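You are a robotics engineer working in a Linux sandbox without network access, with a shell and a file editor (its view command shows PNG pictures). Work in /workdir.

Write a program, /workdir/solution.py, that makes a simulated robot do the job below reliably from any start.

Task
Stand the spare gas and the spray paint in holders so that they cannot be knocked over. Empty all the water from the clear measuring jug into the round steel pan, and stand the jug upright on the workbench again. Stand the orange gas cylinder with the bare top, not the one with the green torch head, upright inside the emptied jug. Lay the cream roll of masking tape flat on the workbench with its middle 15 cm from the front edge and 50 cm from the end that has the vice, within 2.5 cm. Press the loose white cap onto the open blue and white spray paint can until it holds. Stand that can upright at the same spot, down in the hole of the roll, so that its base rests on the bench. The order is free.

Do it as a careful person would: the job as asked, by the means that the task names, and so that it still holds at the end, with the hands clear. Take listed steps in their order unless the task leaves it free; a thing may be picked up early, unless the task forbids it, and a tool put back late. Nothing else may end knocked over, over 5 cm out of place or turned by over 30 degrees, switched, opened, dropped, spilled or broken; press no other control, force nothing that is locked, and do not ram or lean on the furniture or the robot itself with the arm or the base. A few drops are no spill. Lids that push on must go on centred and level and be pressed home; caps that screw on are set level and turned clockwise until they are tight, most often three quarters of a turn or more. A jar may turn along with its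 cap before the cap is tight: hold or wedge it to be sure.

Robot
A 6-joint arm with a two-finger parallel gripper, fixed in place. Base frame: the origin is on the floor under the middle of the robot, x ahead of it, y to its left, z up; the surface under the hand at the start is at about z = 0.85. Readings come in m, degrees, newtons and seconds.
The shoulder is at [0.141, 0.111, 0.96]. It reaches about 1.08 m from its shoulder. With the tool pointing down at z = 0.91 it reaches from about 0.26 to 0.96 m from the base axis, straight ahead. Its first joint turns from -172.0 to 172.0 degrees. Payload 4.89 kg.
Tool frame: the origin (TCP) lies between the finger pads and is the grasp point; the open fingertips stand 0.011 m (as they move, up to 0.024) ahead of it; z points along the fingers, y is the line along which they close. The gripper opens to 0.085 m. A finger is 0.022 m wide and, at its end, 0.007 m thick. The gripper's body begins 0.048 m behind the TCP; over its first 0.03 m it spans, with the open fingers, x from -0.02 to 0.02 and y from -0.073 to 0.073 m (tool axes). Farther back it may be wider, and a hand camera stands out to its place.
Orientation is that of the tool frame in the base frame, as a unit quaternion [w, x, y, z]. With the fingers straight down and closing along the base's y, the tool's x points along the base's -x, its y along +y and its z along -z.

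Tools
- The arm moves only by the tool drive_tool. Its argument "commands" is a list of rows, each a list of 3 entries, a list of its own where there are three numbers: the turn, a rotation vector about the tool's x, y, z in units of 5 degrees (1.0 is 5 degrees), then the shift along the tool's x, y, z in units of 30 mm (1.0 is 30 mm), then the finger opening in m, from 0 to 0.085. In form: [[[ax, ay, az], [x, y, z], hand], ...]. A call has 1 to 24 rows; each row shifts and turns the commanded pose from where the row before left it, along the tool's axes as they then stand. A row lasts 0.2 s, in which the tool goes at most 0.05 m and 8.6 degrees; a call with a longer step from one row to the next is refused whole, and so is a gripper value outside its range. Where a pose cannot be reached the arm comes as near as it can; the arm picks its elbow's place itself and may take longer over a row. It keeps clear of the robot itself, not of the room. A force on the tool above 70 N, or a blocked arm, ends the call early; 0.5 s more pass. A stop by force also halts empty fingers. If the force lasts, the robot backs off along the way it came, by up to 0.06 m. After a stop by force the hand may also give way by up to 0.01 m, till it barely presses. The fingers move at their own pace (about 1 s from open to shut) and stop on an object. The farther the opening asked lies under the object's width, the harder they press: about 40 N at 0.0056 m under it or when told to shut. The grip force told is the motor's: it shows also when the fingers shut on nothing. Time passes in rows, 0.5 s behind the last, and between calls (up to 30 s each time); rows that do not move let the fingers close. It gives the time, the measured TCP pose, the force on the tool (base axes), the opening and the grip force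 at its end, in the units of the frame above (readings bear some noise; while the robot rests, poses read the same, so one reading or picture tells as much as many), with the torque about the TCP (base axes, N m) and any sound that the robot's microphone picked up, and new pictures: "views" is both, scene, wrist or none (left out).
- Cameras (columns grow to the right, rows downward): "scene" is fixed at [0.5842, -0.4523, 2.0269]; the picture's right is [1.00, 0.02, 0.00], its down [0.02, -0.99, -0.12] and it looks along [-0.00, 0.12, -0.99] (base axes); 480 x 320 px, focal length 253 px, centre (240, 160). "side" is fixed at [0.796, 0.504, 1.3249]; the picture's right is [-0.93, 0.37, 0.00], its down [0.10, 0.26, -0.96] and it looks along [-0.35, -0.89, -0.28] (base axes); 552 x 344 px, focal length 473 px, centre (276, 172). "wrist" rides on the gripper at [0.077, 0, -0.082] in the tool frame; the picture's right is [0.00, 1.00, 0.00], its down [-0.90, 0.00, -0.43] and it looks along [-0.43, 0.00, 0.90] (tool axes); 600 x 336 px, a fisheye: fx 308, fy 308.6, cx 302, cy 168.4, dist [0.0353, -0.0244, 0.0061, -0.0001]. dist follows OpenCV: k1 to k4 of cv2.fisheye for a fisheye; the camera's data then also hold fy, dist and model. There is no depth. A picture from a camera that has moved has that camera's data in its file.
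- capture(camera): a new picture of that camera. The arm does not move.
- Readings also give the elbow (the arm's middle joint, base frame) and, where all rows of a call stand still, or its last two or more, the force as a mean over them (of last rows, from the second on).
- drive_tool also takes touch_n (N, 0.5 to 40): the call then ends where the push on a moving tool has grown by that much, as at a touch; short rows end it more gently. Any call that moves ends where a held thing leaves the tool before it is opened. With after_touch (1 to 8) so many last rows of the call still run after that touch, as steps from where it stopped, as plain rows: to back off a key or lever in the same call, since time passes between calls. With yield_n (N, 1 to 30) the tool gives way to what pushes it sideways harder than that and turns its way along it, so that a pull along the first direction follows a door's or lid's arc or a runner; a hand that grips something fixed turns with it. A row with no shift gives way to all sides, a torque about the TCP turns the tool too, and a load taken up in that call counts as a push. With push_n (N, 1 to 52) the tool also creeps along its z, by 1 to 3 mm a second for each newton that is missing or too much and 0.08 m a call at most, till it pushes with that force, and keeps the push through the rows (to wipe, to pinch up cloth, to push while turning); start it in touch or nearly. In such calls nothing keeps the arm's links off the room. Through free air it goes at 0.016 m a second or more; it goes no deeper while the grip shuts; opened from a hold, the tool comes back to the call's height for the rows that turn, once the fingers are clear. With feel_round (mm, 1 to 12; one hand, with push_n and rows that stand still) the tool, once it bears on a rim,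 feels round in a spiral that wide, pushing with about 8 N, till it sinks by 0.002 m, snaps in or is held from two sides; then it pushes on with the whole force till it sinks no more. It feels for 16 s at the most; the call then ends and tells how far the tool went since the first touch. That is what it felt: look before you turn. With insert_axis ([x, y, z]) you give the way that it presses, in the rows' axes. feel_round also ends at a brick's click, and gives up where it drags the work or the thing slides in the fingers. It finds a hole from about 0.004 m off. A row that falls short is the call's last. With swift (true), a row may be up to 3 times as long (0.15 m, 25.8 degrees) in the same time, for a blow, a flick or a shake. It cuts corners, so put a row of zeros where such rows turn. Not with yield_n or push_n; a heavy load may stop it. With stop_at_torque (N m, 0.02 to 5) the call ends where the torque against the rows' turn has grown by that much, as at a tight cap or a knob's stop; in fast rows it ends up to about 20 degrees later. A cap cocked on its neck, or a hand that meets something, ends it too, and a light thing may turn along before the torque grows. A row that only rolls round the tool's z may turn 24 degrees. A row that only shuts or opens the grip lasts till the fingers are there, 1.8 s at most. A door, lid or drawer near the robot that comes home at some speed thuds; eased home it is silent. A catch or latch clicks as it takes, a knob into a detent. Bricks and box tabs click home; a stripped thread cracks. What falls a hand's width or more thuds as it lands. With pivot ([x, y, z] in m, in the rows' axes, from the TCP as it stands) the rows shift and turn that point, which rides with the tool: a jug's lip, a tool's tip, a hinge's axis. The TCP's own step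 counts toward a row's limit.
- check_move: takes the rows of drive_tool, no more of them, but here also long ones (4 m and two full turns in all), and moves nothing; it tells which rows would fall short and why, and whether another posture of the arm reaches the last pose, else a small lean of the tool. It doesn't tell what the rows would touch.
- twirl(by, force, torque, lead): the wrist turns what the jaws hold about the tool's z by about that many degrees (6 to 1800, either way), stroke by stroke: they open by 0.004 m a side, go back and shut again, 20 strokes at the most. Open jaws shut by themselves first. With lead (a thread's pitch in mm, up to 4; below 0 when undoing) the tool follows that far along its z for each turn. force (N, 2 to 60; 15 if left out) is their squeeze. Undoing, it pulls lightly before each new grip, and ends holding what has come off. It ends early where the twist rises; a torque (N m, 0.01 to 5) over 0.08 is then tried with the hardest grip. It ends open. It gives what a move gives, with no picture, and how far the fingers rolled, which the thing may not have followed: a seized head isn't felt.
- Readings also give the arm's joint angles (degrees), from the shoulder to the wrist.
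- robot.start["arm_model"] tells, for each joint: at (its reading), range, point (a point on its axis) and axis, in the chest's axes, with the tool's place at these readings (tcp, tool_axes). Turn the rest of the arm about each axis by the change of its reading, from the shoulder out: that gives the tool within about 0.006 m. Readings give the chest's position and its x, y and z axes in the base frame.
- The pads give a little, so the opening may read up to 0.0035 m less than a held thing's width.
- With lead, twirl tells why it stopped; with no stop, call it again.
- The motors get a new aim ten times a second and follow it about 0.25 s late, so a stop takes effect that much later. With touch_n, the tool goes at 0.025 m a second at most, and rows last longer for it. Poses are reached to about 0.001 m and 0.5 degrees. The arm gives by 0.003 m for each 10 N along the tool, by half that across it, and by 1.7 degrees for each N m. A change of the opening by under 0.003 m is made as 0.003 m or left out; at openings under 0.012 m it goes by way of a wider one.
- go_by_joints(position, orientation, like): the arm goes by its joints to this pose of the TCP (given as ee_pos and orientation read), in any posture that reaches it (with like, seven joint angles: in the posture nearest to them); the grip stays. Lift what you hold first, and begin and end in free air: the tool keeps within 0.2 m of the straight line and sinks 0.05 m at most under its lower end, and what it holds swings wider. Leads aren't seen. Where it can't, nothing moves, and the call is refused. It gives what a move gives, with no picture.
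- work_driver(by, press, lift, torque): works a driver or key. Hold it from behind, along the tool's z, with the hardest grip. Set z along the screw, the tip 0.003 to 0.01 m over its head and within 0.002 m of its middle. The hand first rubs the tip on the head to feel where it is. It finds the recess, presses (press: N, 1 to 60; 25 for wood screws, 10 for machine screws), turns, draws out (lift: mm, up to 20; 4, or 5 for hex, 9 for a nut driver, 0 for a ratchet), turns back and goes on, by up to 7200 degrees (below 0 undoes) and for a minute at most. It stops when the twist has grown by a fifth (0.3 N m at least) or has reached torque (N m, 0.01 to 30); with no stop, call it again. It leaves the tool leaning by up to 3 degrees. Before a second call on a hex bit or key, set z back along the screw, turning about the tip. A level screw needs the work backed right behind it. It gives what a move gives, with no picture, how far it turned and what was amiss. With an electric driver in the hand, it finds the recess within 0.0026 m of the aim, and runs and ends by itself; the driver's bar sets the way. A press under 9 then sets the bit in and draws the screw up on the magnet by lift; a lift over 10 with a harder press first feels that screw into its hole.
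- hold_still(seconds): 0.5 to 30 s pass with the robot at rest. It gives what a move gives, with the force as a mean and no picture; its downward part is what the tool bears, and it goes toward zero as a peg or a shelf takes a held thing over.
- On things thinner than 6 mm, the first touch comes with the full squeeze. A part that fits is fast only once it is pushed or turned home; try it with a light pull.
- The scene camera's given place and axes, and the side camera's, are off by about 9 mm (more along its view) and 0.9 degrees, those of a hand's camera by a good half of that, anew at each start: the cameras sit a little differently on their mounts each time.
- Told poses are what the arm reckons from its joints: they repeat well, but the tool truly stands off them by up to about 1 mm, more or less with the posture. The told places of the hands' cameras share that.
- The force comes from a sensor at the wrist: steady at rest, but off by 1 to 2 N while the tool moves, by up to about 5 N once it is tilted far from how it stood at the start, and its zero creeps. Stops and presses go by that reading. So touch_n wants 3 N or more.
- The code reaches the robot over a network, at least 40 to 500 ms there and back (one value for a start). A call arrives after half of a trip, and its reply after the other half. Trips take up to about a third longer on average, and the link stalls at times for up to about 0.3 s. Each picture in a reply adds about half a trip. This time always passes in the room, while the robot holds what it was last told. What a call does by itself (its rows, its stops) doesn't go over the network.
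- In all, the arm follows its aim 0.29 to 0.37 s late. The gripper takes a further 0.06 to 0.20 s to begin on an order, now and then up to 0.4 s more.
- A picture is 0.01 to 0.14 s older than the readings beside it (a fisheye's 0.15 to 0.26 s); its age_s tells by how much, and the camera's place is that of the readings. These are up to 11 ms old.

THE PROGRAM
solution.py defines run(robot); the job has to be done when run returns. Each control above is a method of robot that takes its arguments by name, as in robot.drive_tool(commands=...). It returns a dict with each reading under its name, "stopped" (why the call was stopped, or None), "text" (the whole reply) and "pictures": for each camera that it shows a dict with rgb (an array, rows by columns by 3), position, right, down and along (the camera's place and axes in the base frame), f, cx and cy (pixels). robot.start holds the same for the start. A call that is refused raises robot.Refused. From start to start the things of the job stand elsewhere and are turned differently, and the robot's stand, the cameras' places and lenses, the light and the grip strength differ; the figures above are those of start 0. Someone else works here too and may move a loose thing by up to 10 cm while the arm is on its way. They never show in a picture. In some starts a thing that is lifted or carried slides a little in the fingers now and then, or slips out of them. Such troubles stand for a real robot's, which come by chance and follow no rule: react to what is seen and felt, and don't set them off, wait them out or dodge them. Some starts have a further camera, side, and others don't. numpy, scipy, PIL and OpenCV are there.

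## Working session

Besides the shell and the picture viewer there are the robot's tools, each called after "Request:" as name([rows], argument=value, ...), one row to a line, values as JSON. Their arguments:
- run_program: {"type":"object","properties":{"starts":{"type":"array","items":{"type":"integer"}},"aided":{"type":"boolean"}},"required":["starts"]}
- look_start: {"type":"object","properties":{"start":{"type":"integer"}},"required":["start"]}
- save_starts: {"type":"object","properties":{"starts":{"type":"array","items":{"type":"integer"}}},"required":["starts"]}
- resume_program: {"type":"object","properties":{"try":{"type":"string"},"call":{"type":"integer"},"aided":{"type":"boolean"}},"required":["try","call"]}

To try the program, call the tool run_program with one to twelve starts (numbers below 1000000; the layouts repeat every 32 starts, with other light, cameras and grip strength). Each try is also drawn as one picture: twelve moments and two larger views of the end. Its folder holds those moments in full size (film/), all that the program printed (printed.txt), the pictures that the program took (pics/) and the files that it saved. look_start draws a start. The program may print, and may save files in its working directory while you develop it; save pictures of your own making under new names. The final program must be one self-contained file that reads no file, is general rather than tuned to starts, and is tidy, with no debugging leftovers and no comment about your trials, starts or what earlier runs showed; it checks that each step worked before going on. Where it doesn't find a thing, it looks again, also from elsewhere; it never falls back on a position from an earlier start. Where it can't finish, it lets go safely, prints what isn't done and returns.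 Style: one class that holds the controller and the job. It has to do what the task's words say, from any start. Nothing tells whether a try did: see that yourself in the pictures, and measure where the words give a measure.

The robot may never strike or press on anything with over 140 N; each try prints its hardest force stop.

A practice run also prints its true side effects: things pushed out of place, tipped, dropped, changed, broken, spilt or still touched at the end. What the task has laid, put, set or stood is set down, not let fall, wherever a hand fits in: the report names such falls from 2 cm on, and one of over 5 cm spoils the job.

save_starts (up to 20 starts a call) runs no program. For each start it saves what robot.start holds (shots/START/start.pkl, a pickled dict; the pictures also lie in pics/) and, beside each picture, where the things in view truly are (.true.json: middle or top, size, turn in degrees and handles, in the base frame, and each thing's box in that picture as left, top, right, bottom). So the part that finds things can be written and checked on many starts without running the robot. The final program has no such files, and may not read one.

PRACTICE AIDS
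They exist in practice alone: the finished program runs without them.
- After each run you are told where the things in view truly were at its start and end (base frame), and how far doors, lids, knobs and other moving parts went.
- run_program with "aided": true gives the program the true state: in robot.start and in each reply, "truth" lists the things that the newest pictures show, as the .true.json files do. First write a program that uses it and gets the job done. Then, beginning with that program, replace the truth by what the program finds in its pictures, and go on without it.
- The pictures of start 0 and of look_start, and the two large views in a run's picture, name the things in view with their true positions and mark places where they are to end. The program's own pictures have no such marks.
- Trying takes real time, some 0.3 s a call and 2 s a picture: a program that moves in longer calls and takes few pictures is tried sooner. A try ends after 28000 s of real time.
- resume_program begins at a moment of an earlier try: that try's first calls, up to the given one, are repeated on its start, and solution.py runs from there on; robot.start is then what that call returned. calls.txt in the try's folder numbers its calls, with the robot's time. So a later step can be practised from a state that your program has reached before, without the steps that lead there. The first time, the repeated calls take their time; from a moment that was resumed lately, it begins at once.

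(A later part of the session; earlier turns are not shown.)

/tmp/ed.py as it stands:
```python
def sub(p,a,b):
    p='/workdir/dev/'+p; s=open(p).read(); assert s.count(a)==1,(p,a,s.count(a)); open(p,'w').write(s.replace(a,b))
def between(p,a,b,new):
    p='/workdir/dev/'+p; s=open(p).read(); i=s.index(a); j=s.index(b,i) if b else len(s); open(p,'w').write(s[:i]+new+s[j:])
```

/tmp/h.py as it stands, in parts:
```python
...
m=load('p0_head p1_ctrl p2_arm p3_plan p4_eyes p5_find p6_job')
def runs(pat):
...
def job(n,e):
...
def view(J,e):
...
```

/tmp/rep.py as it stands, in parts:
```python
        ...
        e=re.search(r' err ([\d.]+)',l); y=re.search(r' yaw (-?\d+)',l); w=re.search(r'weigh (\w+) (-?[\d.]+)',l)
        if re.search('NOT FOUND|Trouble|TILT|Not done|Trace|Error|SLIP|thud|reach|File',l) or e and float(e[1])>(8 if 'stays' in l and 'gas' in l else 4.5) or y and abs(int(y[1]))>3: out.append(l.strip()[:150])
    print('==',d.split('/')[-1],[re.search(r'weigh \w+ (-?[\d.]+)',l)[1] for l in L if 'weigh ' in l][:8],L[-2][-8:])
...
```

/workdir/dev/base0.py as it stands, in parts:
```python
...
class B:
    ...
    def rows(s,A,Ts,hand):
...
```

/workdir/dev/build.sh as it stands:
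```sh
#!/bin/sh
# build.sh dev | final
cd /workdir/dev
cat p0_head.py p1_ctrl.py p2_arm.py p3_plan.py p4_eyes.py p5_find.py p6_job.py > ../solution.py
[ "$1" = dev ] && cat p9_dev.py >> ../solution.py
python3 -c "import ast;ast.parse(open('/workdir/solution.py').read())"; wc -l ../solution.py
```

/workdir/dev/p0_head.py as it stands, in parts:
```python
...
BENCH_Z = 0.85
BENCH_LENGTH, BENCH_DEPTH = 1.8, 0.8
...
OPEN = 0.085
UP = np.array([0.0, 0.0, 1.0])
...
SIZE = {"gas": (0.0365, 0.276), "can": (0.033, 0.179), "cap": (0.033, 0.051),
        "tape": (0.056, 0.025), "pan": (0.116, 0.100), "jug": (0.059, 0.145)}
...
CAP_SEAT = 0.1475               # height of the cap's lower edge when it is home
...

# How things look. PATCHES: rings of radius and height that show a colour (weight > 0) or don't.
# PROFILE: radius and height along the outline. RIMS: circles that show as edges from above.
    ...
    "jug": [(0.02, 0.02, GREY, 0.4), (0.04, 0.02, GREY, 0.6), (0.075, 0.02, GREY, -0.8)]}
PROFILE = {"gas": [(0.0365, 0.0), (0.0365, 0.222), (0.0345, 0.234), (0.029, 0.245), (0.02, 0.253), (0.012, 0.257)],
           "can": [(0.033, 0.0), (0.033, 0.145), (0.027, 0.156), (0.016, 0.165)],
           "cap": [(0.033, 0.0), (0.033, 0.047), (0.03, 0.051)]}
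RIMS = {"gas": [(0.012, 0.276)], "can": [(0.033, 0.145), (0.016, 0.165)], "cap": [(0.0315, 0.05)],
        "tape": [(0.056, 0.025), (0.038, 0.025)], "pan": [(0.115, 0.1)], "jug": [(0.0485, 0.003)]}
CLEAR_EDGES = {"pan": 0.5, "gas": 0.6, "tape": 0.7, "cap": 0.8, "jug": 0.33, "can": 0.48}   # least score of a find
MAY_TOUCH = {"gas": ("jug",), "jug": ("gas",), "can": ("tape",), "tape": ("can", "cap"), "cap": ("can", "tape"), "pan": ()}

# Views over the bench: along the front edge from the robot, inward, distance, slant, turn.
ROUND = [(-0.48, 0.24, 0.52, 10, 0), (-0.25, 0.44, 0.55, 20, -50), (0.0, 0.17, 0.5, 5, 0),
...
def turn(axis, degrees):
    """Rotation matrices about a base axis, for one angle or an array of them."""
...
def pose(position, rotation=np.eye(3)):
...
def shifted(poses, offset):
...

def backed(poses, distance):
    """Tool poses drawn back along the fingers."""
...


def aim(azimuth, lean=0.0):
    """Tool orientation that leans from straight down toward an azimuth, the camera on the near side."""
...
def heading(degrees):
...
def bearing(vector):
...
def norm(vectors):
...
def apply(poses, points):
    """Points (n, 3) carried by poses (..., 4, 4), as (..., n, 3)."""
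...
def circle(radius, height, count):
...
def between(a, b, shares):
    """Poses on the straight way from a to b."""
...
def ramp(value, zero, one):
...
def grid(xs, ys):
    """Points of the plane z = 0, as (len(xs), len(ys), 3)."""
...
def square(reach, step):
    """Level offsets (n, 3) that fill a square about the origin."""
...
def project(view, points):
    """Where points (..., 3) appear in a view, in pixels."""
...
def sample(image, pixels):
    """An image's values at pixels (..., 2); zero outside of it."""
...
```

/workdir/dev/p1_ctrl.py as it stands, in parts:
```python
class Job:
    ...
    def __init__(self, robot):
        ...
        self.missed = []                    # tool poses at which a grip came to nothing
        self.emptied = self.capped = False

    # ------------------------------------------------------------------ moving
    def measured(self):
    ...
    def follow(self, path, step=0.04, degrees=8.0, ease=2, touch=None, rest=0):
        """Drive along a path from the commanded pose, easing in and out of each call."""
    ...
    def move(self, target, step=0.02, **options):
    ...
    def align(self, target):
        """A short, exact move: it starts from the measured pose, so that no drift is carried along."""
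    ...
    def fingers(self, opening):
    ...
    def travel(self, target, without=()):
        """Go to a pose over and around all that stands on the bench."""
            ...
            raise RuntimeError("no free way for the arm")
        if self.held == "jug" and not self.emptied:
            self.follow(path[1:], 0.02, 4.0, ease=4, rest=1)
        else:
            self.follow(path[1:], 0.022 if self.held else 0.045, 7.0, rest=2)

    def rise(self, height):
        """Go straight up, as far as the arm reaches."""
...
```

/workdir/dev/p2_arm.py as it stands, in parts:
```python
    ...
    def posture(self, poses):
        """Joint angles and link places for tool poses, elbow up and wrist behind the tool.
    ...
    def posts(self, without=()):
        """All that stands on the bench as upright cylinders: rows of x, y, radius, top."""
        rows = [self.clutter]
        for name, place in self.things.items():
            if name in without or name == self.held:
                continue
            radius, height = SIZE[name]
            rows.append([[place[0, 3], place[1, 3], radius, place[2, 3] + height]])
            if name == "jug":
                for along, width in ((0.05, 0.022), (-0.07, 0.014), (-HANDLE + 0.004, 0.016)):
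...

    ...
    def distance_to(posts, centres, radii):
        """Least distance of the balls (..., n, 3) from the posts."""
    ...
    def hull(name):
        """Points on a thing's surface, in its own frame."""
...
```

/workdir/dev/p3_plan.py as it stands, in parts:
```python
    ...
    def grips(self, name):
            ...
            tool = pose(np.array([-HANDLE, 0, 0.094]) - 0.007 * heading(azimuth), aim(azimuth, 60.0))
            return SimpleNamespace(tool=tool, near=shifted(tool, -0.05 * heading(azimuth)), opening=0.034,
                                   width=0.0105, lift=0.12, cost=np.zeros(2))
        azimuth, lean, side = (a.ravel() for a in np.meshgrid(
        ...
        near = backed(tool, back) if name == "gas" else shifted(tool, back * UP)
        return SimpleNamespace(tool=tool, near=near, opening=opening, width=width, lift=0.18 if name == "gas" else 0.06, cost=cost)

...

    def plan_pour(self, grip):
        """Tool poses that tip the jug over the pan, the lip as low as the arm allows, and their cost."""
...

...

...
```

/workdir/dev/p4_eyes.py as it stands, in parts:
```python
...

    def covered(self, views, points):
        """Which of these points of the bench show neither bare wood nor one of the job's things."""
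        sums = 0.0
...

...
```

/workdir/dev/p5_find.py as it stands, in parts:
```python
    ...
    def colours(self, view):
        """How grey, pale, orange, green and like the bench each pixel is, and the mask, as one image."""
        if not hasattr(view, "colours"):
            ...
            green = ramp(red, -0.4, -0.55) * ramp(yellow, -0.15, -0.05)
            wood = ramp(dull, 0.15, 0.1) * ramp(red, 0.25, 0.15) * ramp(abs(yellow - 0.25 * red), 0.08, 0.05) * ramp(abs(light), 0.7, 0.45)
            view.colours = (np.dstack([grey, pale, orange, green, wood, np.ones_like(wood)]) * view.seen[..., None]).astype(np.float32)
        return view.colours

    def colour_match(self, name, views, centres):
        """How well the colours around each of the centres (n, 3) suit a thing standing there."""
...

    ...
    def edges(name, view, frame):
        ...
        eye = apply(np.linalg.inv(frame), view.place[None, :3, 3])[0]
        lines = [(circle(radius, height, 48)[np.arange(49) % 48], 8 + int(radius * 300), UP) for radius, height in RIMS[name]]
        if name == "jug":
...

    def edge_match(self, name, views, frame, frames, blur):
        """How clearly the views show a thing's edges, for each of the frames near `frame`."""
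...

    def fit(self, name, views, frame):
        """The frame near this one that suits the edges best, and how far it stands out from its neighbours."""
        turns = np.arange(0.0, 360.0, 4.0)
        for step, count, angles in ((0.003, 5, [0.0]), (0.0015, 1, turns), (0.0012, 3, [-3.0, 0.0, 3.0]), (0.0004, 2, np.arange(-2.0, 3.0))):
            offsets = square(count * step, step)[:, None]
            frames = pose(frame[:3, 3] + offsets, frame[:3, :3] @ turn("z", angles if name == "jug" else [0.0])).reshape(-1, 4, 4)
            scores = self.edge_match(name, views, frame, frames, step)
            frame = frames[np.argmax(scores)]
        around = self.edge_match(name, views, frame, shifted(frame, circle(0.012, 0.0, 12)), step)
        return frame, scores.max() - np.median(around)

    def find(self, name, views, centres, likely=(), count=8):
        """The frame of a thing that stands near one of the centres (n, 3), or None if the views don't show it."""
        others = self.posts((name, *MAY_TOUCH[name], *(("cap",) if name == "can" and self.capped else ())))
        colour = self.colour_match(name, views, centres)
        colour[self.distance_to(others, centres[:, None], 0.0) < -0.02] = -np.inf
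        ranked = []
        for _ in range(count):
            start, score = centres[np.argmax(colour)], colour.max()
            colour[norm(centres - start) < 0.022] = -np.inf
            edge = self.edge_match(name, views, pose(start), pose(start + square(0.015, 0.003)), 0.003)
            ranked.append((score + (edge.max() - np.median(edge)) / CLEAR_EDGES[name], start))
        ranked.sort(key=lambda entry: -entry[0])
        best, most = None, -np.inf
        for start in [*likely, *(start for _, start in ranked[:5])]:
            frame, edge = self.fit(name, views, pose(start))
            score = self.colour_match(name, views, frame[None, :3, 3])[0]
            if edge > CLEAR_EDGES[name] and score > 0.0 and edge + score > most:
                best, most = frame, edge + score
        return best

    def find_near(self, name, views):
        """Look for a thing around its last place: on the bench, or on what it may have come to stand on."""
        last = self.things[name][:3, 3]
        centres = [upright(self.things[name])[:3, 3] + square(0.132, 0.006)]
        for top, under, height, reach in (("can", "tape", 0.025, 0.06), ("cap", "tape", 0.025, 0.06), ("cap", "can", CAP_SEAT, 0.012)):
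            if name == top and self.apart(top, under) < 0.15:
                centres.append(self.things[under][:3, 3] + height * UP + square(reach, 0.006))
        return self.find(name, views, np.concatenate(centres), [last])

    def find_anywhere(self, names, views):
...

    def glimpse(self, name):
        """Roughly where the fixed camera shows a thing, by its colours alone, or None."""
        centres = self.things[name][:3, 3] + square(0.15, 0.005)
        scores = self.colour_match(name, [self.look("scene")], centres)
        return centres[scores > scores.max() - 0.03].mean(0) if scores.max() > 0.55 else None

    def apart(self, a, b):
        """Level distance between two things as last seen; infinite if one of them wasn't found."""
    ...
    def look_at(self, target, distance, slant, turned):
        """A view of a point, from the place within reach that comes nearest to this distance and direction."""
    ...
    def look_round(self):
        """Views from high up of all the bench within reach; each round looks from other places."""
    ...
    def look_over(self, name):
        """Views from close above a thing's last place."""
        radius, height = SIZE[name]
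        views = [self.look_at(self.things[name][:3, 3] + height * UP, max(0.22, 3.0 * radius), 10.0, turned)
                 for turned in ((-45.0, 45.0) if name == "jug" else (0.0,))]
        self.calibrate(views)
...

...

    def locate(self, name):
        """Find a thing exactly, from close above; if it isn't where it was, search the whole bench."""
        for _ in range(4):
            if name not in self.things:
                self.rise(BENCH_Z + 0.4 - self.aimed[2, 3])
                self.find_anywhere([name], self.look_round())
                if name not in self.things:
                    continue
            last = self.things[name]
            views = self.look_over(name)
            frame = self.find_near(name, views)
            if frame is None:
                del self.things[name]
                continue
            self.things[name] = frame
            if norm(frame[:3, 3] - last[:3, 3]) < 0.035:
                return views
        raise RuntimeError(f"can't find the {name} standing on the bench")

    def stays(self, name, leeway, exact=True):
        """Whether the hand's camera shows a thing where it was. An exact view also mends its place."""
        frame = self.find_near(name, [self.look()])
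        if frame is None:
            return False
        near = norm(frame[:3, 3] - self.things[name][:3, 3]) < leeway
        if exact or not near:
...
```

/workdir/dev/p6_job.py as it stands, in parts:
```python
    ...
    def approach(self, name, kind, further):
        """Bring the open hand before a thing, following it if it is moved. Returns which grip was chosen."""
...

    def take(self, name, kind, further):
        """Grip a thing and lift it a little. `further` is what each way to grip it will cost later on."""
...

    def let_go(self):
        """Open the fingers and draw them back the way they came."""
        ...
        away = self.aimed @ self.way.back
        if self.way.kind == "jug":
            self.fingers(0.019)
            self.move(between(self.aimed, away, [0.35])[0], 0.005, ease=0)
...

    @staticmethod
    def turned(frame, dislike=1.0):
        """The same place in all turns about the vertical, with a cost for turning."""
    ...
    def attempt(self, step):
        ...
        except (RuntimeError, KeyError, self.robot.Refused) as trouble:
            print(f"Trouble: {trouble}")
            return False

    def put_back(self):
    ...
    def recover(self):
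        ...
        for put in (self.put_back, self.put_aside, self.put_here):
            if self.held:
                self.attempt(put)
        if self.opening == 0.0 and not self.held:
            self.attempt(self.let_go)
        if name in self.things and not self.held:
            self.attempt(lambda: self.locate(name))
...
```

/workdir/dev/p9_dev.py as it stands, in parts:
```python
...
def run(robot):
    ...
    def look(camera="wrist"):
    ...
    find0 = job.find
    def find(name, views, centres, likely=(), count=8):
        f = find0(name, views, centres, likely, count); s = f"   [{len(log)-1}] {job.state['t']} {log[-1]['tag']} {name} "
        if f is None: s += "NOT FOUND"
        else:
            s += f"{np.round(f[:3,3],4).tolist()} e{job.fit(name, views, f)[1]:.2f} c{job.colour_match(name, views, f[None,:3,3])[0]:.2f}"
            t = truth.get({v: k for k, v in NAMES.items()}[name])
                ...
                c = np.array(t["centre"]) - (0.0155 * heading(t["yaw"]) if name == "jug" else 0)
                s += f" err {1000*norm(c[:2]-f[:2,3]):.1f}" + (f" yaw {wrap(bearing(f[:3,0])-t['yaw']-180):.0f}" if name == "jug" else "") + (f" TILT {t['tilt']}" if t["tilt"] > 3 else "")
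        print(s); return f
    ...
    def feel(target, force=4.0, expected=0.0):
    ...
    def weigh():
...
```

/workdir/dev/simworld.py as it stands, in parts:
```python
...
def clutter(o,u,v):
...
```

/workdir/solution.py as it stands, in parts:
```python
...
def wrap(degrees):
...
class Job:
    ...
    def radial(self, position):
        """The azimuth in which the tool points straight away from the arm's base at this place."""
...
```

View /workdir/v/m0.png

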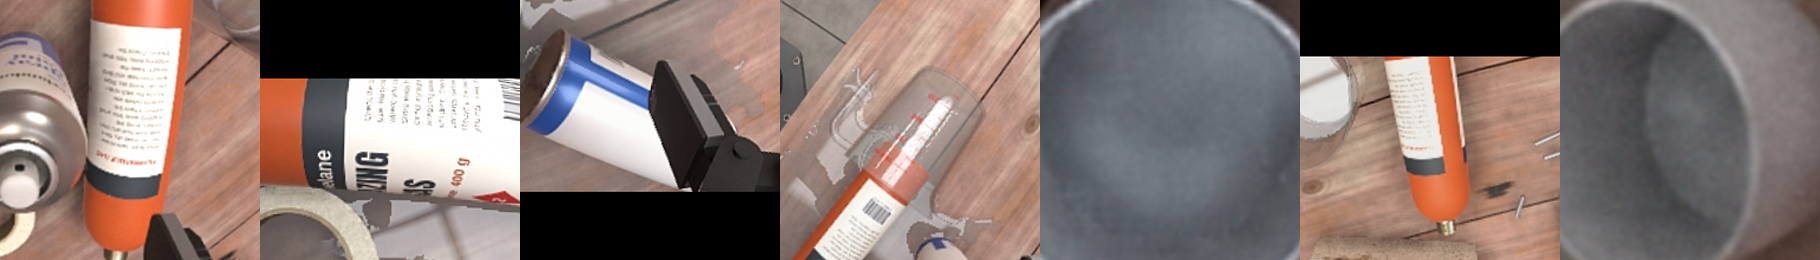

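```bash
cd /workdir && mkdir -p bak && cp -r dev bak/dev_before_fallen && python3 - <<'EOF'
exec(open('/tmp/ed.py').read())
between('p0_head.py','# How things look.','PROFILE = {','''# How things look. PATCHES, for each tilt at which a thing may rest: rings of radius and height that
# show a colour (weight > 0) or don't. PROFILE: radius and height along the outline. RIMS: circles
# that show as edges from above.
GREY, PALE, ORANGE, GREEN, BLUE, WOOD = range(6)
PATCHES = {
    ("gas", 0): [(0.022, 0.222, ORANGE, 0.6), (0.022, 0.19, ORANGE, 0.4), (0.05, 0.24, ORANGE, -0.4),
                 (0.01, 0.3, GREEN, -2.0)],
    ("gas", 90): [(0.015, 0.225, ORANGE, 0.5), (0.015, 0.195, ORANGE, 0.3), (0.015, 0.018, ORANGE, 0.3),
                  (0.015, 0.11, WOOD, -0.5), (0.004, 0.27, ORANGE, -0.3), (0.015, -0.025, ORANGE, -0.3),
                  (0.01, 0.3, GREEN, -2.0)],
    ("can", 0): [(0.004, 0.179, PALE, 0.5), (0.013, 0.165, GREY, 0.3), (0.026, 0.15, GREY, 0.3),
                 (0.026, 0.15, PALE, -0.4), (0.043, 0.15, GREY, -0.4)],
    ("can", 90): [(0.015, 0.01, BLUE, 0.6), (0.015, 0.07, GREY, 0.2), (0.015, 0.125, PALE, 0.3),
                  (0.015, -0.025, BLUE, -0.4), (0.015, 0.2, GREY, -0.3)],
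    ("cap", 0): [(0.012, 0.051, PALE, 0.3), (0.026, 0.051, PALE, 0.4), (0.02, 0.051, GREY, 0.3),
                 (0.045, 0.045, PALE, -0.9)],
    ("cap", 90): [(0.015, 0.04, PALE, 0.4), (0.015, 0.015, PALE, 0.3), (0.02, 0.026, GREY, 0.3),
                  (0.02, 0.07, PALE, -0.4), (0.02, -0.02, PALE, -0.4)],
    ("cap", 180): [(0.02, 0.0, GREY, 0.9), (0.02, 0.0, PALE, -0.6), (0.045, 0.01, GREY, -0.7)],
    ("tape", 0): [(0.047, 0.025, PALE, 1.0), (0.027, 0.025, PALE, -0.5), (0.068, 0.02, PALE, -0.5)],
    ("pan", 0): [(0.04, 0.1, GREY, 0.3), (0.08, 0.1, GREY, 0.3), (0.106, 0.1, GREY, 0.4), (0.128, 0.1, GREY, -0.7)],
    ("jug", 0): [(0.02, 0.02, GREY, 0.4), (0.04, 0.02, GREY, 0.6), (0.075, 0.02, GREY, -0.8)]}
''')
sub('p0_head.py','''# Views over the bench:''','''# Where a fallen thing is gripped, as it would stand: the height, and leans of the tool.
RAISING = {"gas": (0.21, (52.0, 62.0)), "can": (0.13, (35.0, 45.0, 58.0)), "cap": (0.026, (35.0, 45.0, 58.0))}

# Views over the bench:''')
sub('p0_head.py','''def backed(poses, distance):''','''def tilt(frame):
    """0 for a thing that stands, 90 for one that lies, 180 for one that is upside down."""
    return 90 * round(1.0 - frame[2, 2])


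def middle(name, frame):
    return frame[:3, 3] + SIZE[name][1] / 2 * frame[:3, 2]


def resting(name, points, angle):
    """The frames of a thing that rests at a tilt with its middle over one of the points (n, 3)."""
    radius, height = SIZE[name]
    turns = turn("z", np.arange(0.0, 360.0, 15.0) if angle == 90 else [0.0]) @ turn("y", angle)
    middles = points[:, None] + (radius if angle == 90 else height / 2) * UP
    return pose(middles - height / 2 * turns[:, :, 2], turns).reshape(-1, 4, 4)


def backed(poses, distance):''')
P='p5_find.py'
sub(P,'''"""How grey, pale, orange, green and like the bench each pixel is, and the mask, as one image."""''','''"""How grey, pale, orange, green, blue and like the bench each pixel is, and the mask, as one image."""''')
sub(P,'''            wood = ramp(dull''','''            blue = ramp(yellow, -0.3, -0.45)
            wood = ramp(dull''')
sub(P,'[grey, pale, orange, green, wood,','[grey, pale, orange, green, blue, wood,')
between(P,'    def colour_match(','    @staticmethod\n    def edges(','''    def colour_match(self, name, views, frames):
        """How well the colours in the views suit a thing in each of the frames, which have the same tilt."""
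        score = 0.0
        for radius, height, colour, weight in PATCHES[name, tilt(frames[0])]:
            points = apply(frames, circle(radius, height, 12))
            sums = sum(sample(self.colours(view), project(view, points)).sum(1) for view in views)
            score += weight * (sums[:, colour] + (-1.0 < weight < 0.0)) / (sums[:, -1] + 2.0)
        return score

''')
sub(P,'''UP) for radius, height in RIMS[name]]''','''UP)
                 for radius, height in (RIMS[name] if tilt(frame) == 0 else [])]''')
between(P,'    def fit(self','    def glimpse(','''    def fit(self, name, views, frame):
        """The frame near this one that suits the edges best, and how far it stands out from its neighbours."""
        turning = name == "jug" or tilt(frame) == 90
        turns = np.arange(0.0, 360.0, 4.0) if name == "jug" else np.arange(-15.0, 16.0, 3.0)
        for step, count, angles in ((0.003, 5, [0.0]), (0.0015, 1, turns), (0.0012, 3, [-3.0, 0.0, 3.0]),
                                    (0.0004, 2, np.arange(-2.0, 3.0))):
            centre = middle(name, frame)
            moves = pose(centre + square(count * step, step)[:, None], turn("z", angles if turning else [0.0]))
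            frames = moves.reshape(-1, 4, 4) @ shifted(frame, -centre)
            scores = self.edge_match(name, views, frame, frames, step)
            frame = frames[np.argmax(scores)]
        around = self.edge_match(name, views, frame, shifted(frame, circle(0.012, 0.0, 12)), step)
        return frame, scores.max() - np.median(around)

    def candidates(self, name, views, frames, count):
        """The few frames that look most like the thing: first by colour, then by a rough search for edges."""
        others = self.posts((name, *MAY_TOUCH[name], *(("cap",) if name == "can" and self.capped else ())))
        colour = self.colour_match(name, views, frames)
        colour[self.distance_to(others, frames[:, None, :3, 3], 0.0) < -0.02] = -np.inf
        ranked = []
        for _ in range(count):
            frame, score = frames[np.argmax(colour)], colour.max()
            colour[norm(frames[:, :3, 3] - frame[:3, 3]) < 0.022] = -np.inf
            edge = self.edge_match(name, views, frame, shifted(frame, square(0.015, 0.003)), 0.003)
            ranked.append((score + (edge.max() - np.median(edge)) / CLEAR_EDGES[name], frame))
        return [frame for _, frame in sorted(ranked, key=lambda entry: -entry[0])[:5]]

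    def find(self, name, views, points, count, likely=()):
        """The frame of a thing that rests near one of the points (n, 3), or None if the views don't show it."""
        starts = [*likely, *self.candidates(name, views, pose(points), count)]
        for angle in (90, 180):
            if self.upset and (name, angle) in PATCHES:
                places = points[(points[:, 2] < BENCH_Z + 0.01) & self.covered(views, points + 0.03 * UP, name)]
                if len(places):
                    starts += self.candidates(name, views, resting(name, places, angle), count)
        best, most = None, -np.inf
        for start in starts:
            frame, edge = self.fit(name, views, start)
            score = self.colour_match(name, views, frame[None])[0]
            if edge > CLEAR_EDGES[name] and score > 0.0 and edge + score > most:
                best, most = frame, edge + score
        return best

    def find_near(self, name, views):
        """Look for a thing around its last place: on the bench, or on what it may have come to stand on."""
        last = self.things[name]
        points = [np.r_[middle(name, last)[:2], BENCH_Z] + square(0.132, 0.006)]
        for top, under, height, reach in (("can", "tape", 0.025, 0.06), ("cap", "tape", 0.025, 0.06),
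                                          ("cap", "can", CAP_SEAT, 0.012)):
            if name == top and self.apart(top, under) < 0.15:
                points.append(self.things[under][:3, 3] + height * UP + square(reach, 0.006))
        return self.find(name, views, np.concatenate(points), 8, [last])

    def find_anywhere(self, names, views):
        points = apply(self.front, grid(np.arange(-1.0, 1.0, 0.01), np.arange(0.03, BENCH_DEPTH - 0.02, 0.01)).reshape(-1, 3))
        for name in names:
            in_reach = norm(points[:, :2] - self.arm.base[:2]) < (1.2 if name == "pan" else 1.05)
            frame = self.find(name, views, points[in_reach], 30)
            if frame is not None:
                self.things[name] = frame
                self.clutter = self.clutter[norm(self.clutter[:, :2] - frame[:2, 3]) > SIZE[name][0]]

''')
sub(P,'''        scores = self.colour_match(name, [self.look("scene")], centres)''','''        scores = self.colour_match(name, [self.look("scene")], pose(centres))''')
sub(P,'''        views = [self.look_at(self.things[name][:3, 3] + height * UP, max(0.22, 3.0 * radius), 10.0, turned)
                 for turned in ((-45.0, 45.0) if name == "jug" else (0.0,))]''','''        place = self.things[name]
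        views = [self.look_at(middle(name, place) + height / 2 * UP, max(0.22, 3.0 * radius), 10.0, turned)
                 for turned in ((-45.0, 45.0) if name == "jug" or tilt(place) else (0.0,))]''')
between(P,'    def locate(self','    def stays(','''    def locate(self, name):
        """Find a thing exactly, from close above. Search the bench if it is gone, and stand it up if it has fallen."""
        searches = 0
        for _ in range(10):
            if name not in self.things:
                searches += 1
                if searches > 3:
                    break
                self.rise(BENCH_Z + 0.4 - self.aimed[2, 3])
                self.find_anywhere([name], self.look_round())
                continue
            last, views = self.things[name], self.look_over(name)
            frame = self.find_near(name, views)
            if frame is None:
                del self.things[name]
                continue
            self.things[name] = frame
            if norm(middle(name, frame) - middle(name, last)) < 0.035 and tilt(frame) == tilt(last):
                if tilt(frame) == 0:
                    return views
                while tilt(self.things[name]):
                    self.raise_up(name)
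        raise RuntimeError(f"can't find the {name} standing on the bench")

''')
P='p4_eyes.py'
sub(P,'''    def covered(self, views, points):
        """Which of these points of the bench show neither bare wood nor one of the job's things."""''','''    def covered(self, views, points, sought=None):
        """Which of these points show neither bare wood nor one of the job's things, the sought one apart."""''')
sub(P,'''            for name, place in self.things.items():
                outline = project(view, apply(place, self.hull(name) * [1.2, 1.2, 1.03]))
''','''            for name in self.things.keys() - {sought}:
                outline = project(view, apply(self.things[name], self.hull(name) * [1.2, 1.2, 1.03]))
''')
sub('p2_arm.py','''            rows.append([[place[0, 3], place[1, 3], radius, place[2, 3] + height]])
''','''            if tilt(place):
                rows.append([[x, y, radius, BENCH_Z + 2 * radius] for x, y, _ in apply(place, np.linspace(0, height * UP, 7))])
                continue
            rows.append([[place[0, 3], place[1, 3], radius, place[2, 3] + height]])
''')
sub('p1_ctrl.py','''        self.emptied = self.capped = False
''','''        self.upset = False                  # whether something has gone wrong, so that things may have fallen
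        self.emptied = self.capped = False
''')
sub('p1_ctrl.py','''        if self.held == "jug" and not self.emptied:
            self.follow(path[1:], 0.02, 4.0, ease=4, rest=1)
        else:
            self.follow(path[1:], 0.022 if self.held else 0.045, 7.0, rest=2)
''','''        if self.held:
            self.follow(path[1:], 0.012, 4.0, ease=3, rest=2)
        else:
            self.follow(path[1:], 0.045, 7.0, rest=2)
''')
P='p6_job.py'
between(P,'    def take(self, name, kind, further):','    def let_go(','''    def grasp(self, name, ways, index):
        """From before a thing, feel the way in and close the fingers on it."""
        frame = self.things[name]
        tool, near = frame @ ways.tool[index], frame @ ways.near[index]
        self.way = SimpleNamespace(back=np.linalg.inv(tool) @ near, opening=ways.opening, snug=ways.snug,
                                   name=name, index=index)
        self.missed.append(tool)
        self.align(near)
        short = 0.0
        if ways.snug:
            short = self.feel(between(near, tool, [0.72])[0], 5.0)
            if not short:
                self.fingers(ways.snug)
        if short or self.feel(tool, 7.0 if ways.snug else 5.0, 0.005) > 0.005:
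            self.opening = ways.opening
            self.move(near, 0.01)
            raise RuntimeError(f"the fingers met something on their way to the {name}")
        self.tare = self.weigh()
        self.fingers(0.0)
        if abs(self.state["opening"] - ways.width) > 0.0042 or self.state["opening"] < 0.0015:
            raise RuntimeError(f"the fingers didn't close on the {name}")
        self.missed.pop()
        self.held, self.grip = name, np.linalg.inv(frame) @ self.measured()

    def take(self, name, kind, further):
        """Grip a thing and lift it a little. `further` is what each way to grip it will cost later on."""
        self.grasp(name, self.grips(kind), self.approach(name, kind, further))
        self.move(shifted(self.aimed, 0.04 * UP), 0.008, rest=1)

    def raise_up(self, name):
        """Tip a fallen thing a quarter turn toward standing."""
        ways, path = self.plan_raising(name)
        self.opening = OPEN
        self.travel(shifted(self.things[name] @ ways.near[0], 0.05 * UP))
        self.grasp(name, ways, 0)
        self.follow(shifted(path[1:], 0.002 * UP), 0.008, 2.5, rest=1)
        self.feel(shifted(self.aimed, -0.01 * UP), 4.0, 0.01)
        self.things[name] = path[-1] @ np.linalg.inv(ways.tool[0])
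        self.let_go()

''')
sub(P,'''        if self.way.kind == "jug":
            self.fingers(0.019)''','''        if self.way.snug:
            self.fingers(self.way.snug)''')
sub(P,'''            print(f"Trouble: {trouble}")
''','''            print(f"Trouble: {trouble}")
            self.upset = True
''')
P='p3_plan.py'
sub(P,'''opening=0.034,
                                   width=0.0105,''','''opening=0.034,
                                   snug=0.019, width=0.0105,''')
sub(P,'''opening=opening, width=width, lift=0.18 if name == "gas" else 0.06, cost=cost)''','''opening=opening, snug=None, width=width,
                               lift=0.18 if name == "gas" else 0.06, cost=cost)''')
sub(P,'''    def plan_pour(''','''    def plan_raising(self, name):
        """A grip on a fallen thing, and tool poses that tip it a quarter turn about the edge on which it rests."""
        frame, (radius, height), (level, leans) = self.things[name], SIZE[name], RAISING[name]
        lying = tilt(frame) == 90
        azimuth, lean, roll, twist = (a.ravel() for a in np.meshgrid(
            [0.0] if lying else np.arange(0.0, 360.0, 30.0), leans, [0.0, 180.0], np.arange(-180.0, 181.0, 30.0)))
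        grips = pose(level * UP, aim(azimuth, lean + tilt(frame) - 90.0) @ turn("z", roll))
        edges = pose(radius * heading(azimuth) + (0.0 if lying else height) * UP, turn("z", azimuth))
        pivots, shares = frame @ edges, np.linspace(0.0, 1.0, 19)[:, None]
        turns = turn("z", twist * shares ** 2) @ pivots[:, :3, :3] @ turn("y", -90.0 * shares)
        paths = pose(pivots[:, :3, 3], turns) @ np.linalg.inv(edges) @ grips
        cost = self.cost([backed(paths[0], 0.07), *paths[::2], backed(paths[-1], 0.07)], OPEN, without=(name,))
        cost += self.cost(paths[6::2], OPEN, without=(name,), load=(name, grips)) + (twist / 90.0) ** 2
        cost[abs(np.diff(self.posture(paths).joints, axis=0)).max((0, 2)) > 45.0] = np.inf
        best = np.argmin(cost)
        if not np.isfinite(cost[best]):
            raise RuntimeError(f"no room to stand the fallen {name} up again")
        tool = grips[best][None]
        return SimpleNamespace(tool=tool, near=backed(tool, 0.07), opening=OPEN, snug=None, width=2 * radius - 0.0015), paths[:, best]

    def plan_pour(''')
P='p9_dev.py'
sub(P,'def find(name, views, centres, likely=(), count=8):\n        f = find0(name, views, centres, likely, count)','def find(name, views, points, count, likely=()):\n        f = find0(name, views, points, count, likely)')
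sub(P,'f[None,:3,3])[0]:.2f}"','f[None])[0]:.2f}" + (f" FALLEN{tilt(f)}" if tilt(f) else "")')
sub(P,'norm(c[:2]-f[:2,3])','norm(c[:2]-middle(name, f)[:2])')
EOF
cat > /tmp/b3.py <<'EOF'
exec(open('/tmp/h.py').read())
for n,L in runs(sys.argv[1]):
    for name in ('gas','can','cap'):
        E=[(i,e) for i,e in enumerate(L) if e['cam']=='wrist' and INV[name] in e['seen'] and e['truth'][INV[name]]['tilt']>30 and e['truth'][INV[name]]['centre'][2]>.8]
        if not E: continue
        t=E[-1][1]['truth'][INV[name]]; c=np.array(t['centre'])
        R=[i for i in range(len(L)-5) if all(L[k]['tag'].startswith('look_round') for k in range(i,i+6)) and not L[i-1]['tag'].startswith('look_round') and i>=E[0][0]-5]
        sets=[[i] for i,e in E if not e['tag'].startswith('look_round') and e['held'] is None][:2]+[list(range(i,i+6)) for i in R[:1]]
        for ids in sets:
            J=job(n,L[ids[-1]]); J.upset=True; V=[view(J,L[i]) for i in ids]; t0=time.time()
            if len(ids)>1: J.things.pop(name,None); J.find_anywhere([name],V); f=J.things.get(name)
            else: J.things[name]=m.pose([c[0]+.03,c[1],.85]); f=J.find_near(name,V)
            print(n,name,ids[0],len(ids),t['tilt'],None if f is None else f"tilt{m.tilt(f)} err{1000*m.norm(m.middle(name,f)[:2]-c[:2]):.0f} az{m.bearing(f[:3,2]):.0f}/{t['yaw']} e{J.fit(name,V,f)[1]:.2f} c{J.colour_match(name,V,f[None])[0]:.2f}",round(time.time()-t0,1))
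EOF
python3 /tmp/b3.py 016,013_start2
```

```text
016_start68 gas 15 1 90 tilt90 err2 az-89/1.0 e1.14 c0.60 0.4
016_start68 gas 34 1 90 None 0.4
016_start68 gas 16 6 90 tilt90 err1 az-89/1.0 e0.91 c0.56 4.9
016_start70 gas 15 1 92 tilt90 err92 az-137/110.0 e1.13 c0.35 0.5
016_start70 gas 34 1 92 None 0.2
016_start70 gas 16 6 92 tilt90 err92 az-137/110.0 e1.04 c0.29 5.0
016_start70 can 41 1 90 tilt90 err8 az-6/84.0 e1.03 c0.62 0.5
016_start70 can 42 1 90 tilt90 err14 az-6/84.0 e1.00 c0.61 0.5
016_start71 cap 28 1 180 tilt180 err1 az0/-19.0 e1.15 c0.52 0.5
016_start71 cap 29 1 180 tilt180 err1 az0/-19.0 e1.54 c0.62 0.6
016_start75 gas 15 1 90 tilt90 err0 az-53/37.0 e1.28 c0.50 0.5
016_start75 gas 34 1 90 None 0.2
016_start75 gas 16 6 90 tilt90 err2 az-54/37.0 e1.26 c0.75 4.9
016_start76 cap 46 1 180 tilt180 err1 az0/-69.0 e1.16 c0.31 0.6
016_start76 cap 65 1 180 tilt180 err2 az0/-69.0 e1.17 c0.30 0.6
016_start76 cap 47 6 180 None 5.7
013_start2 can 21 1 90 None 0.4
013_start2 can 22 1 90 None 0.4
013_start2 can 38 6 90 tilt90 err2 az-46/44.0 e1.01 c0.76 5.4
```

```bash
cd /workdir && cat > dev/p9_lay.py <<'EOF'

def rig(job, robot):
    """dev only: lay things down on purpose, to practise standing them up"""
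    rng = np.random.default_rng(int(abs(robot.start["pictures"]["wrist"]["rgb"].astype(int).sum())) % 100000)
    job.emptied = SKIP_POUR
    todo = set(LAY)
    take0 = job.take
    def lay(name):
        frame, (radius, height), (level, leans) = job.things[name], SIZE[name], RAISING[name]
        first = tilt(frame) == 0
        azimuth, lean, roll, twist = (a.ravel() for a in np.meshgrid(np.arange(0.0, 360.0, 30.0) if first else [0.0], leans, [0.0, 180.0], np.arange(-180.0, 181.0, 30.0)))
        grips = pose(level * UP, aim(azimuth, lean + tilt(frame)) @ turn("z", roll))
        edges = pose(radius * heading(azimuth) + (0.0 if first else height) * UP, turn("z", azimuth))
        pivots, shares = frame @ edges, np.linspace(0.0, 1.0, 19)[:, None]
        turns = turn("z", twist * (1 - (1 - shares) ** 2)) @ pivots[:, :3, :3] @ turn("y", 90.0 * shares)
        paths = pose(pivots[:, :3, 3], turns) @ np.linalg.inv(edges) @ grips
        cost = job.cost([backed(paths[0], 0.07), *paths[::2], backed(paths[-1], 0.07)], OPEN, without=(name,)) + job.cost(paths[::2], OPEN, without=(name,), load=(name, grips))
        cost[abs(np.diff(job.posture(paths).joints, axis=0)).max((0, 2)) > 45.0] = np.inf
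        end = paths[-1] @ np.linalg.inv(grips)
        cost[((end[:, :3, 3] + height * end[:, :3, 2] - job.front[:3, 3]) @ job.front[:3, 1] < 0.04) | ((end[:, :3, 3] - job.front[:3, 3]) @ job.front[:3, 1] < 0.04)] = np.inf
        best = np.argmin(cost + rng.uniform(0, 6, len(cost)))
        if not np.isfinite(cost[best]): print("      rig: can't lay", name); return False
        tool = grips[best][None]; path = paths[:, best]
        ways = SimpleNamespace(tool=tool, near=backed(tool, 0.07), opening=OPEN, snug=None, width=2 * radius - 0.0015)
        job.opening = OPEN
        job.travel(shifted(frame @ ways.near[0], 0.05 * UP)); job.grasp(name, ways, 0)
        job.follow(shifted(path[1:], 0.002 * UP), 0.008, 2.5, rest=1); job.feel(shifted(job.aimed, -0.01 * UP), 4.0, 0.01)
        job.things[name] = end[best]; job.let_go()
        print("      SLIP(made)", name, job.state["t"], middle(name, end[best]).round(3), tilt(end[best]), "az-radial", round(float(wrap(bearing(end[best][:3, 2]) - job.radial(end[best][:3, 3])))))
        return True
    def take(name, kind, further):
        if name in todo:
            todo.discard(name); old = job.things[name]
            if lay(name):
                if name == "cap" and rng.uniform() < 0.5: lay(name)
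                job.rise(0.1); job.things[name] = old
                raise RuntimeError(f"the {name} slipped out of the fingers")
        return take0(name, kind, further)
    job.take = take
EOF
dev/build.sh dev; (cat dev/p9_lay.py; echo 'LAY, SKIP_POUR = ("gas", "can", "cap"), False') >> solution.py; sed -i "s/SLIP|thud/SLIP|rig|FALLEN|thud/" /tmp/rep.py
```

```text
1375 ../solution.py
```

Request:
run_program(starts=[96,98,99,100,102,103,105,107], aided=true)

```text
start 96: the program ran to its end; ended at 799 s after 272 calls; force stops 0; side effects: none; picture: runs/017_start96/film.png
truly, at the start (base frame, m): measuring jug middle [0.594, -0.206, 0.922], turned -104.0 degrees; quench pan middle [0.593, -0.641, 0.9], turned -25.0 degrees; workbench top top [0.813, -0.318, 0.85], turned -135.0 degrees; gas cylinder middle [0.763, -0.076, 0.988], turned 127.0 degrees; masking tape middle [0.273, -0.554, 0.862], turned 50.0 degrees; spray can middle [0.45, -0.496, 0.939], turned -27.0 degrees
truly, at the end (base frame, m): measuring jug middle [0.613, -0.22, 0.922], turned -101.0 degrees; quench pan middle [0.593, -0.641, 0.9], turned -25.0 degrees; workbench top top [0.813, -0.318, 0.85], turned -135.0 degrees; gas cylinder middle [0.617, -0.208, 0.992], turned 28.0 degrees; masking tape middle [0.356, -0.425, 0.862], turned 95.0 degrees; spray can middle [0.354, -0.423, 0.939], turned 4.0 degrees; lid middle [0.354, -0.423, 1.023], turned -117.0 degrees; brazed steel bracket middle [0.831, -0.377, 0.94], turned -135.0 degrees; welding magnet middle [0.851, -0.373, 0.925], turned -135.0 degrees
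truly, parts that move: vice jaw slides from 0 (shut) to 80 (open) mm: 0 at the start, 0 to 0 on the way, 0 at the end; vice screw bar turns from 0 (shut) to 200 (open) degrees: 0 at the start, 0 to 0 on the way, 0 at the end

start 98: the program ran to its end; ended at 783 s after 254 calls; force stops 0; side effects: none; picture: runs/017_start98/film.png
truly, at the start (base frame, m): measuring jug middle [0.736, -0.347, 0.922], turned -132.0 degrees; quench pan middle [0.668, -0.798, 0.9], turned 1.0 degrees; workbench top top [0.849, -0.424, 0.85], turned -135.0 degrees; gas cylinder middle [0.657, -0.179, 0.988], turned 147.0 degrees; masking tape middle [0.34, -0.869, 0.862], turned -44.0 degrees; spray can middle [0.414, -0.363, 0.939], turned -1.0 degrees; vice jaw middle [0.063, -0.657, 0.92], slid to 0.0 (shut 0.0, open 0.08); vice screw bar middle [0.01, -0.604, 0.896], turned to 0.0 degrees (shut 0.0, open 200.0); lid middle [0.247, -0.559, 0.876], turned -135.0 degrees
truly, at the end (base frame, m): measuring jug middle [0.658, -0.338, 0.922], turned -160.0 degrees; quench pan middle [0.668, -0.798, 0.9], turned 1.0 degrees; workbench top top [0.849, -0.424, 0.85], turned -135.0 degrees; gas cylinder middle [0.672, -0.337, 0.992], turned 158.0 degrees; masking tape middle [0.388, -0.531, 0.862], turned 76.0 degrees; spray can middle [0.387, -0.532, 0.939], turned -21.0 degrees; lid middle [0.246, -0.562, 0.876], turned -128.0 degrees; vice jaw middle [0.063, -0.657, 0.92], slid to 0.0 (shut 0.0, open 0.08); vice screw bar middle [0.01, -0.604, 0.896], turned to 0.0 degrees (shut 0.0, open 200.0)
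truly, parts that move: vice jaw slides from 0 (shut) to 80 (open) mm: 0 at the start, 0 to 0 on the way, 0 at the end; vice screw bar turns from 0 (shut) to 200 (open) degrees: 0 at the start, 0 to 0 on the way, 0 at the end

start 99: the program ran to its end; ended at 724 s after 241 calls; force stops 0; side effects: none; picture: runs/017_start99/film.png
truly, at the start (base frame, m): measuring jug middle [0.624, -0.264, 0.922], turned -56.0 degrees; quench pan middle [0.69, -0.802, 0.9], turned -166.0 degrees; workbench top top [0.884, -0.389, 0.85], turned -135.0 degrees; gas cylinder middle [0.803, -0.1, 0.988], turned -73.0 degrees; masking tape middle [0.291, -0.67, 0.862], turned -37.0 degrees; spray can middle [0.474, -0.321, 0.939], turned -32.0 degrees; lid middle [0.283, -0.523, 0.876], turned -135.0 degrees
truly, at the end (base frame, m): measuring jug middle [0.634, -0.242, 0.922], turned 61.0 degrees; quench pan middle [0.69, -0.802, 0.9], turned -166.0 degrees; workbench top top [0.884, -0.389, 0.85], turned -135.0 degrees; gas cylinder middle [0.626, -0.254, 0.992], turned -73.0 degrees; masking tape middle [0.427, -0.494, 0.862], turned -21.0 degrees; spray can middle [0.427, -0.493, 0.939], turned 3.0 degrees
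truly, parts that move: vice jaw slides from 0 (shut) to 80 (open) mm: 0 at the start, 0 to 0 on the way, 0 at the end; vice screw bar turns from 0 (shut) to 200 (open) degrees: 0 at the start, 0 to 0 on the way, 0 at the end

start 100: the program ran to its end; ended at 1778 s after 672 calls; force stops 0; side effects: water jug tipped; picture: runs/017_start100/film.png
truly, at the start (base frame, m): measuring jug middle [0.602, -0.244, 0.922], turned -164.0 degrees; quench pan middle [0.652, -0.684, 0.9], turned -73.0 degrees; workbench top top [0.849, -0.353, 0.85], turned -135.0 degrees; gas cylinder middle [0.79, -0.061, 0.988], turned 54.0 degrees; masking tape middle [0.305, -0.694, 0.862], turned -64.0 degrees; spray can middle [0.448, -0.325, 0.939], turned -120.0 degrees; lid middle [0.248, -0.488, 0.876], turned -135.0 degrees
truly, at the end (base frame, m): measuring jug middle [0.743, -0.301, 0.901], turned -134.0 degrees; quench pan middle [0.652, -0.684, 0.9], turned -73.0 degrees; workbench top top [0.849, -0.353, 0.85], turned -135.0 degrees; gas cylinder middle [0.79, -0.061, 0.988], turned 54.0 degrees; masking tape middle [0.349, -0.548, 0.862], turned -108.0 degrees; spray can middle [0.388, -0.319, 0.939], turned 51.0 degrees; lid middle [0.388, -0.319, 1.023], turned -98.0 degrees; vice jaw middle [0.063, -0.587, 0.92], slid to 0.0 (shut 0.0, open 0.08)
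truly, parts that move: vice jaw slides from 0 (shut) to 80 (open) mm: 0 at the start, 0 to 0 on the way, 0 at the end; vice screw bar turns from 0 (shut) to 200 (open) degrees: 0 at the start, 0 to 0 on the way, 0 at the end

start 102: the program ran to its end; ended at 854 s after 282 calls; force stops 0; side effects: none; picture: runs/017_start102/film.png
truly, at the start (base frame, m): measuring jug middle [0.58, -0.247, 0.922], turned 159.0 degrees; quench pan middle [0.651, -0.671, 0.9], turned 134.0 degrees; workbench top top [0.849, -0.353, 0.85], turned -135.0 degrees; gas cylinder middle [0.746, -0.03, 0.988], turned 96.0 degrees; masking tape middle [0.268, -0.736, 0.862], turned 49.0 degrees; spray can middle [0.529, -0.512, 0.939], turned 2.0 degrees
truly, at the end (base frame, m): measuring jug middle [0.574, -0.264, 0.922], turned -159.0 degrees; quench pan middle [0.651, -0.671, 0.9], turned 134.0 degrees; workbench top top [0.849, -0.353, 0.85], turned -135.0 degrees; gas cylinder middle [0.59, -0.261, 0.992], turned 104.0 degrees; masking tape middle [0.391, -0.459, 0.862], turned 65.0 degrees; spray can middle [0.391, -0.458, 0.939], turned 93.0 degrees
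truly, parts that move: vice jaw slides from 0 (shut) to 80 (open) mm: 0 at the start, 0 to 0 on the way, 0 at the end; vice screw bar turns from 0 (shut) to 200 (open) degrees: 0 at the start, 0 to 0 on the way, 0 at the end

start 103: the program ran to its end; ended at 801 s after 271 calls; force stops 0; side effects: none; picture: runs/017_start103/film.png
truly, at the start (base frame, m): measuring jug middle [0.486, -0.162, 0.922], turned -152.0 degrees; quench pan middle [0.596, -0.602, 0.9], turned -61.0 degrees; workbench top top [0.813, -0.318, 0.85], turned -135.0 degrees; gas cylinder middle [0.791, -0.092, 0.988], turned 25.0 degrees; masking tape middle [0.343, -0.698, 0.862], turned -68.0 degrees; spray can middle [0.582, -0.285, 0.939], turned 133.0 degrees
truly, at the end (base frame, m): measuring jug middle [0.627, -0.107, 0.922], turned -139.0 degrees; quench pan middle [0.596, -0.602, 0.9], turned -61.0 degrees; workbench top top [0.813, -0.318, 0.85], turned -135.0 degrees; gas cylinder middle [0.64, -0.093, 0.992], turned 81.0 degrees; masking tape middle [0.356, -0.423, 0.862], turned -53.0 degrees; spray can middle [0.356, -0.422, 0.939], turned 86.0 degrees
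truly, parts that move: vice jaw slides from 0 (shut) to 80 (open) mm: 0 at the start, 0 to 0 on the way, 0 at the end; vice screw bar turns from 0 (shut) to 200 (open) degrees: 0 at the start, 0 to 0 on the way, 0 at the end

start 105: the program ran to its end; ended at 829 s after 287 calls; force stops 0; side effects: none; picture: runs/017_start105/film.png
truly, at the start (base frame, m): measuring jug middle [0.58, -0.219, 0.922], turned -115.0 degrees; quench pan middle [0.68, -0.73, 0.9], turned 87.0 degrees; workbench top top [0.884, -0.389, 0.85], turned -135.0 degrees; gas cylinder middle [0.833, -0.247, 0.988], turned 68.0 degrees; masking tape middle [0.32, -0.801, 0.862], turned -56.0 degrees; spray can middle [0.651, -0.46, 0.939], turned 140.0 degrees
truly, at the end (base frame, m): measuring jug middle [0.633, -0.24, 0.922], turned -140.0 degrees; quench pan middle [0.68, -0.73, 0.9], turned 87.0 degrees; workbench top top [0.884, -0.389, 0.85], turned -135.0 degrees; gas cylinder middle [0.644, -0.231, 0.992], turned 66.0 degrees; masking tape middle [0.426, -0.495, 0.862], turned -40.0 degrees; spray can middle [0.427, -0.495, 0.939], turned 84.0 degrees; lid middle [0.427, -0.495, 1.023], turned -119.0 degrees
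truly, parts that move: vice jaw slides from 0 (shut) to 80 (open) mm: 0 at the start, 0 to 0 on the way, 0 at the end; vice screw bar turns from 0 (shut) to 200 (open) degrees: 0 at the start, 0 to 0 on the way, 0 at the end

start 107: the program ran to its end; ended at 766 s after 251 calls; force stops 0; side effects: spray paint tipped; picture: runs/017_start107/film.png
truly, at the start (base frame, m): measuring jug middle [0.653, -0.21, 0.922], turned -116.0 degrees; quench pan middle [0.563, -0.721, 0.9], turned -147.0 degrees; workbench top top [0.849, -0.353, 0.85], turned -135.0 degrees; gas cylinder middle [0.697, -0.009, 0.988], turned 24.0 degrees; masking tape middle [0.271, -0.684, 0.862], turned 148.0 degrees; spray can middle [0.49, -0.363, 0.939], turned 128.0 degrees
truly, at the end (base frame, m): measuring jug middle [0.641, -0.206, 0.922], turned -139.0 degrees; quench pan middle [0.563, -0.721, 0.9], turned -147.0 degrees; workbench top top [0.849, -0.353, 0.85], turned -135.0 degrees; gas cylinder middle [0.654, -0.201, 0.992], turned 9.0 degrees; masking tape middle [0.389, -0.456, 0.862], turned -122.0 degrees; spray can middle [0.564, -0.442, 0.883], turned 30.0 degrees
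truly, parts that move: vice jaw slides from 0 (shut) to 80 (open) mm: 0 at the start, 0 to 0 on the way, 0 at the end; vice screw bar turns from 0 (shut) to 200 (open) degrees: 0 at the start, 0 to 0 on the way, 0 at the end
```

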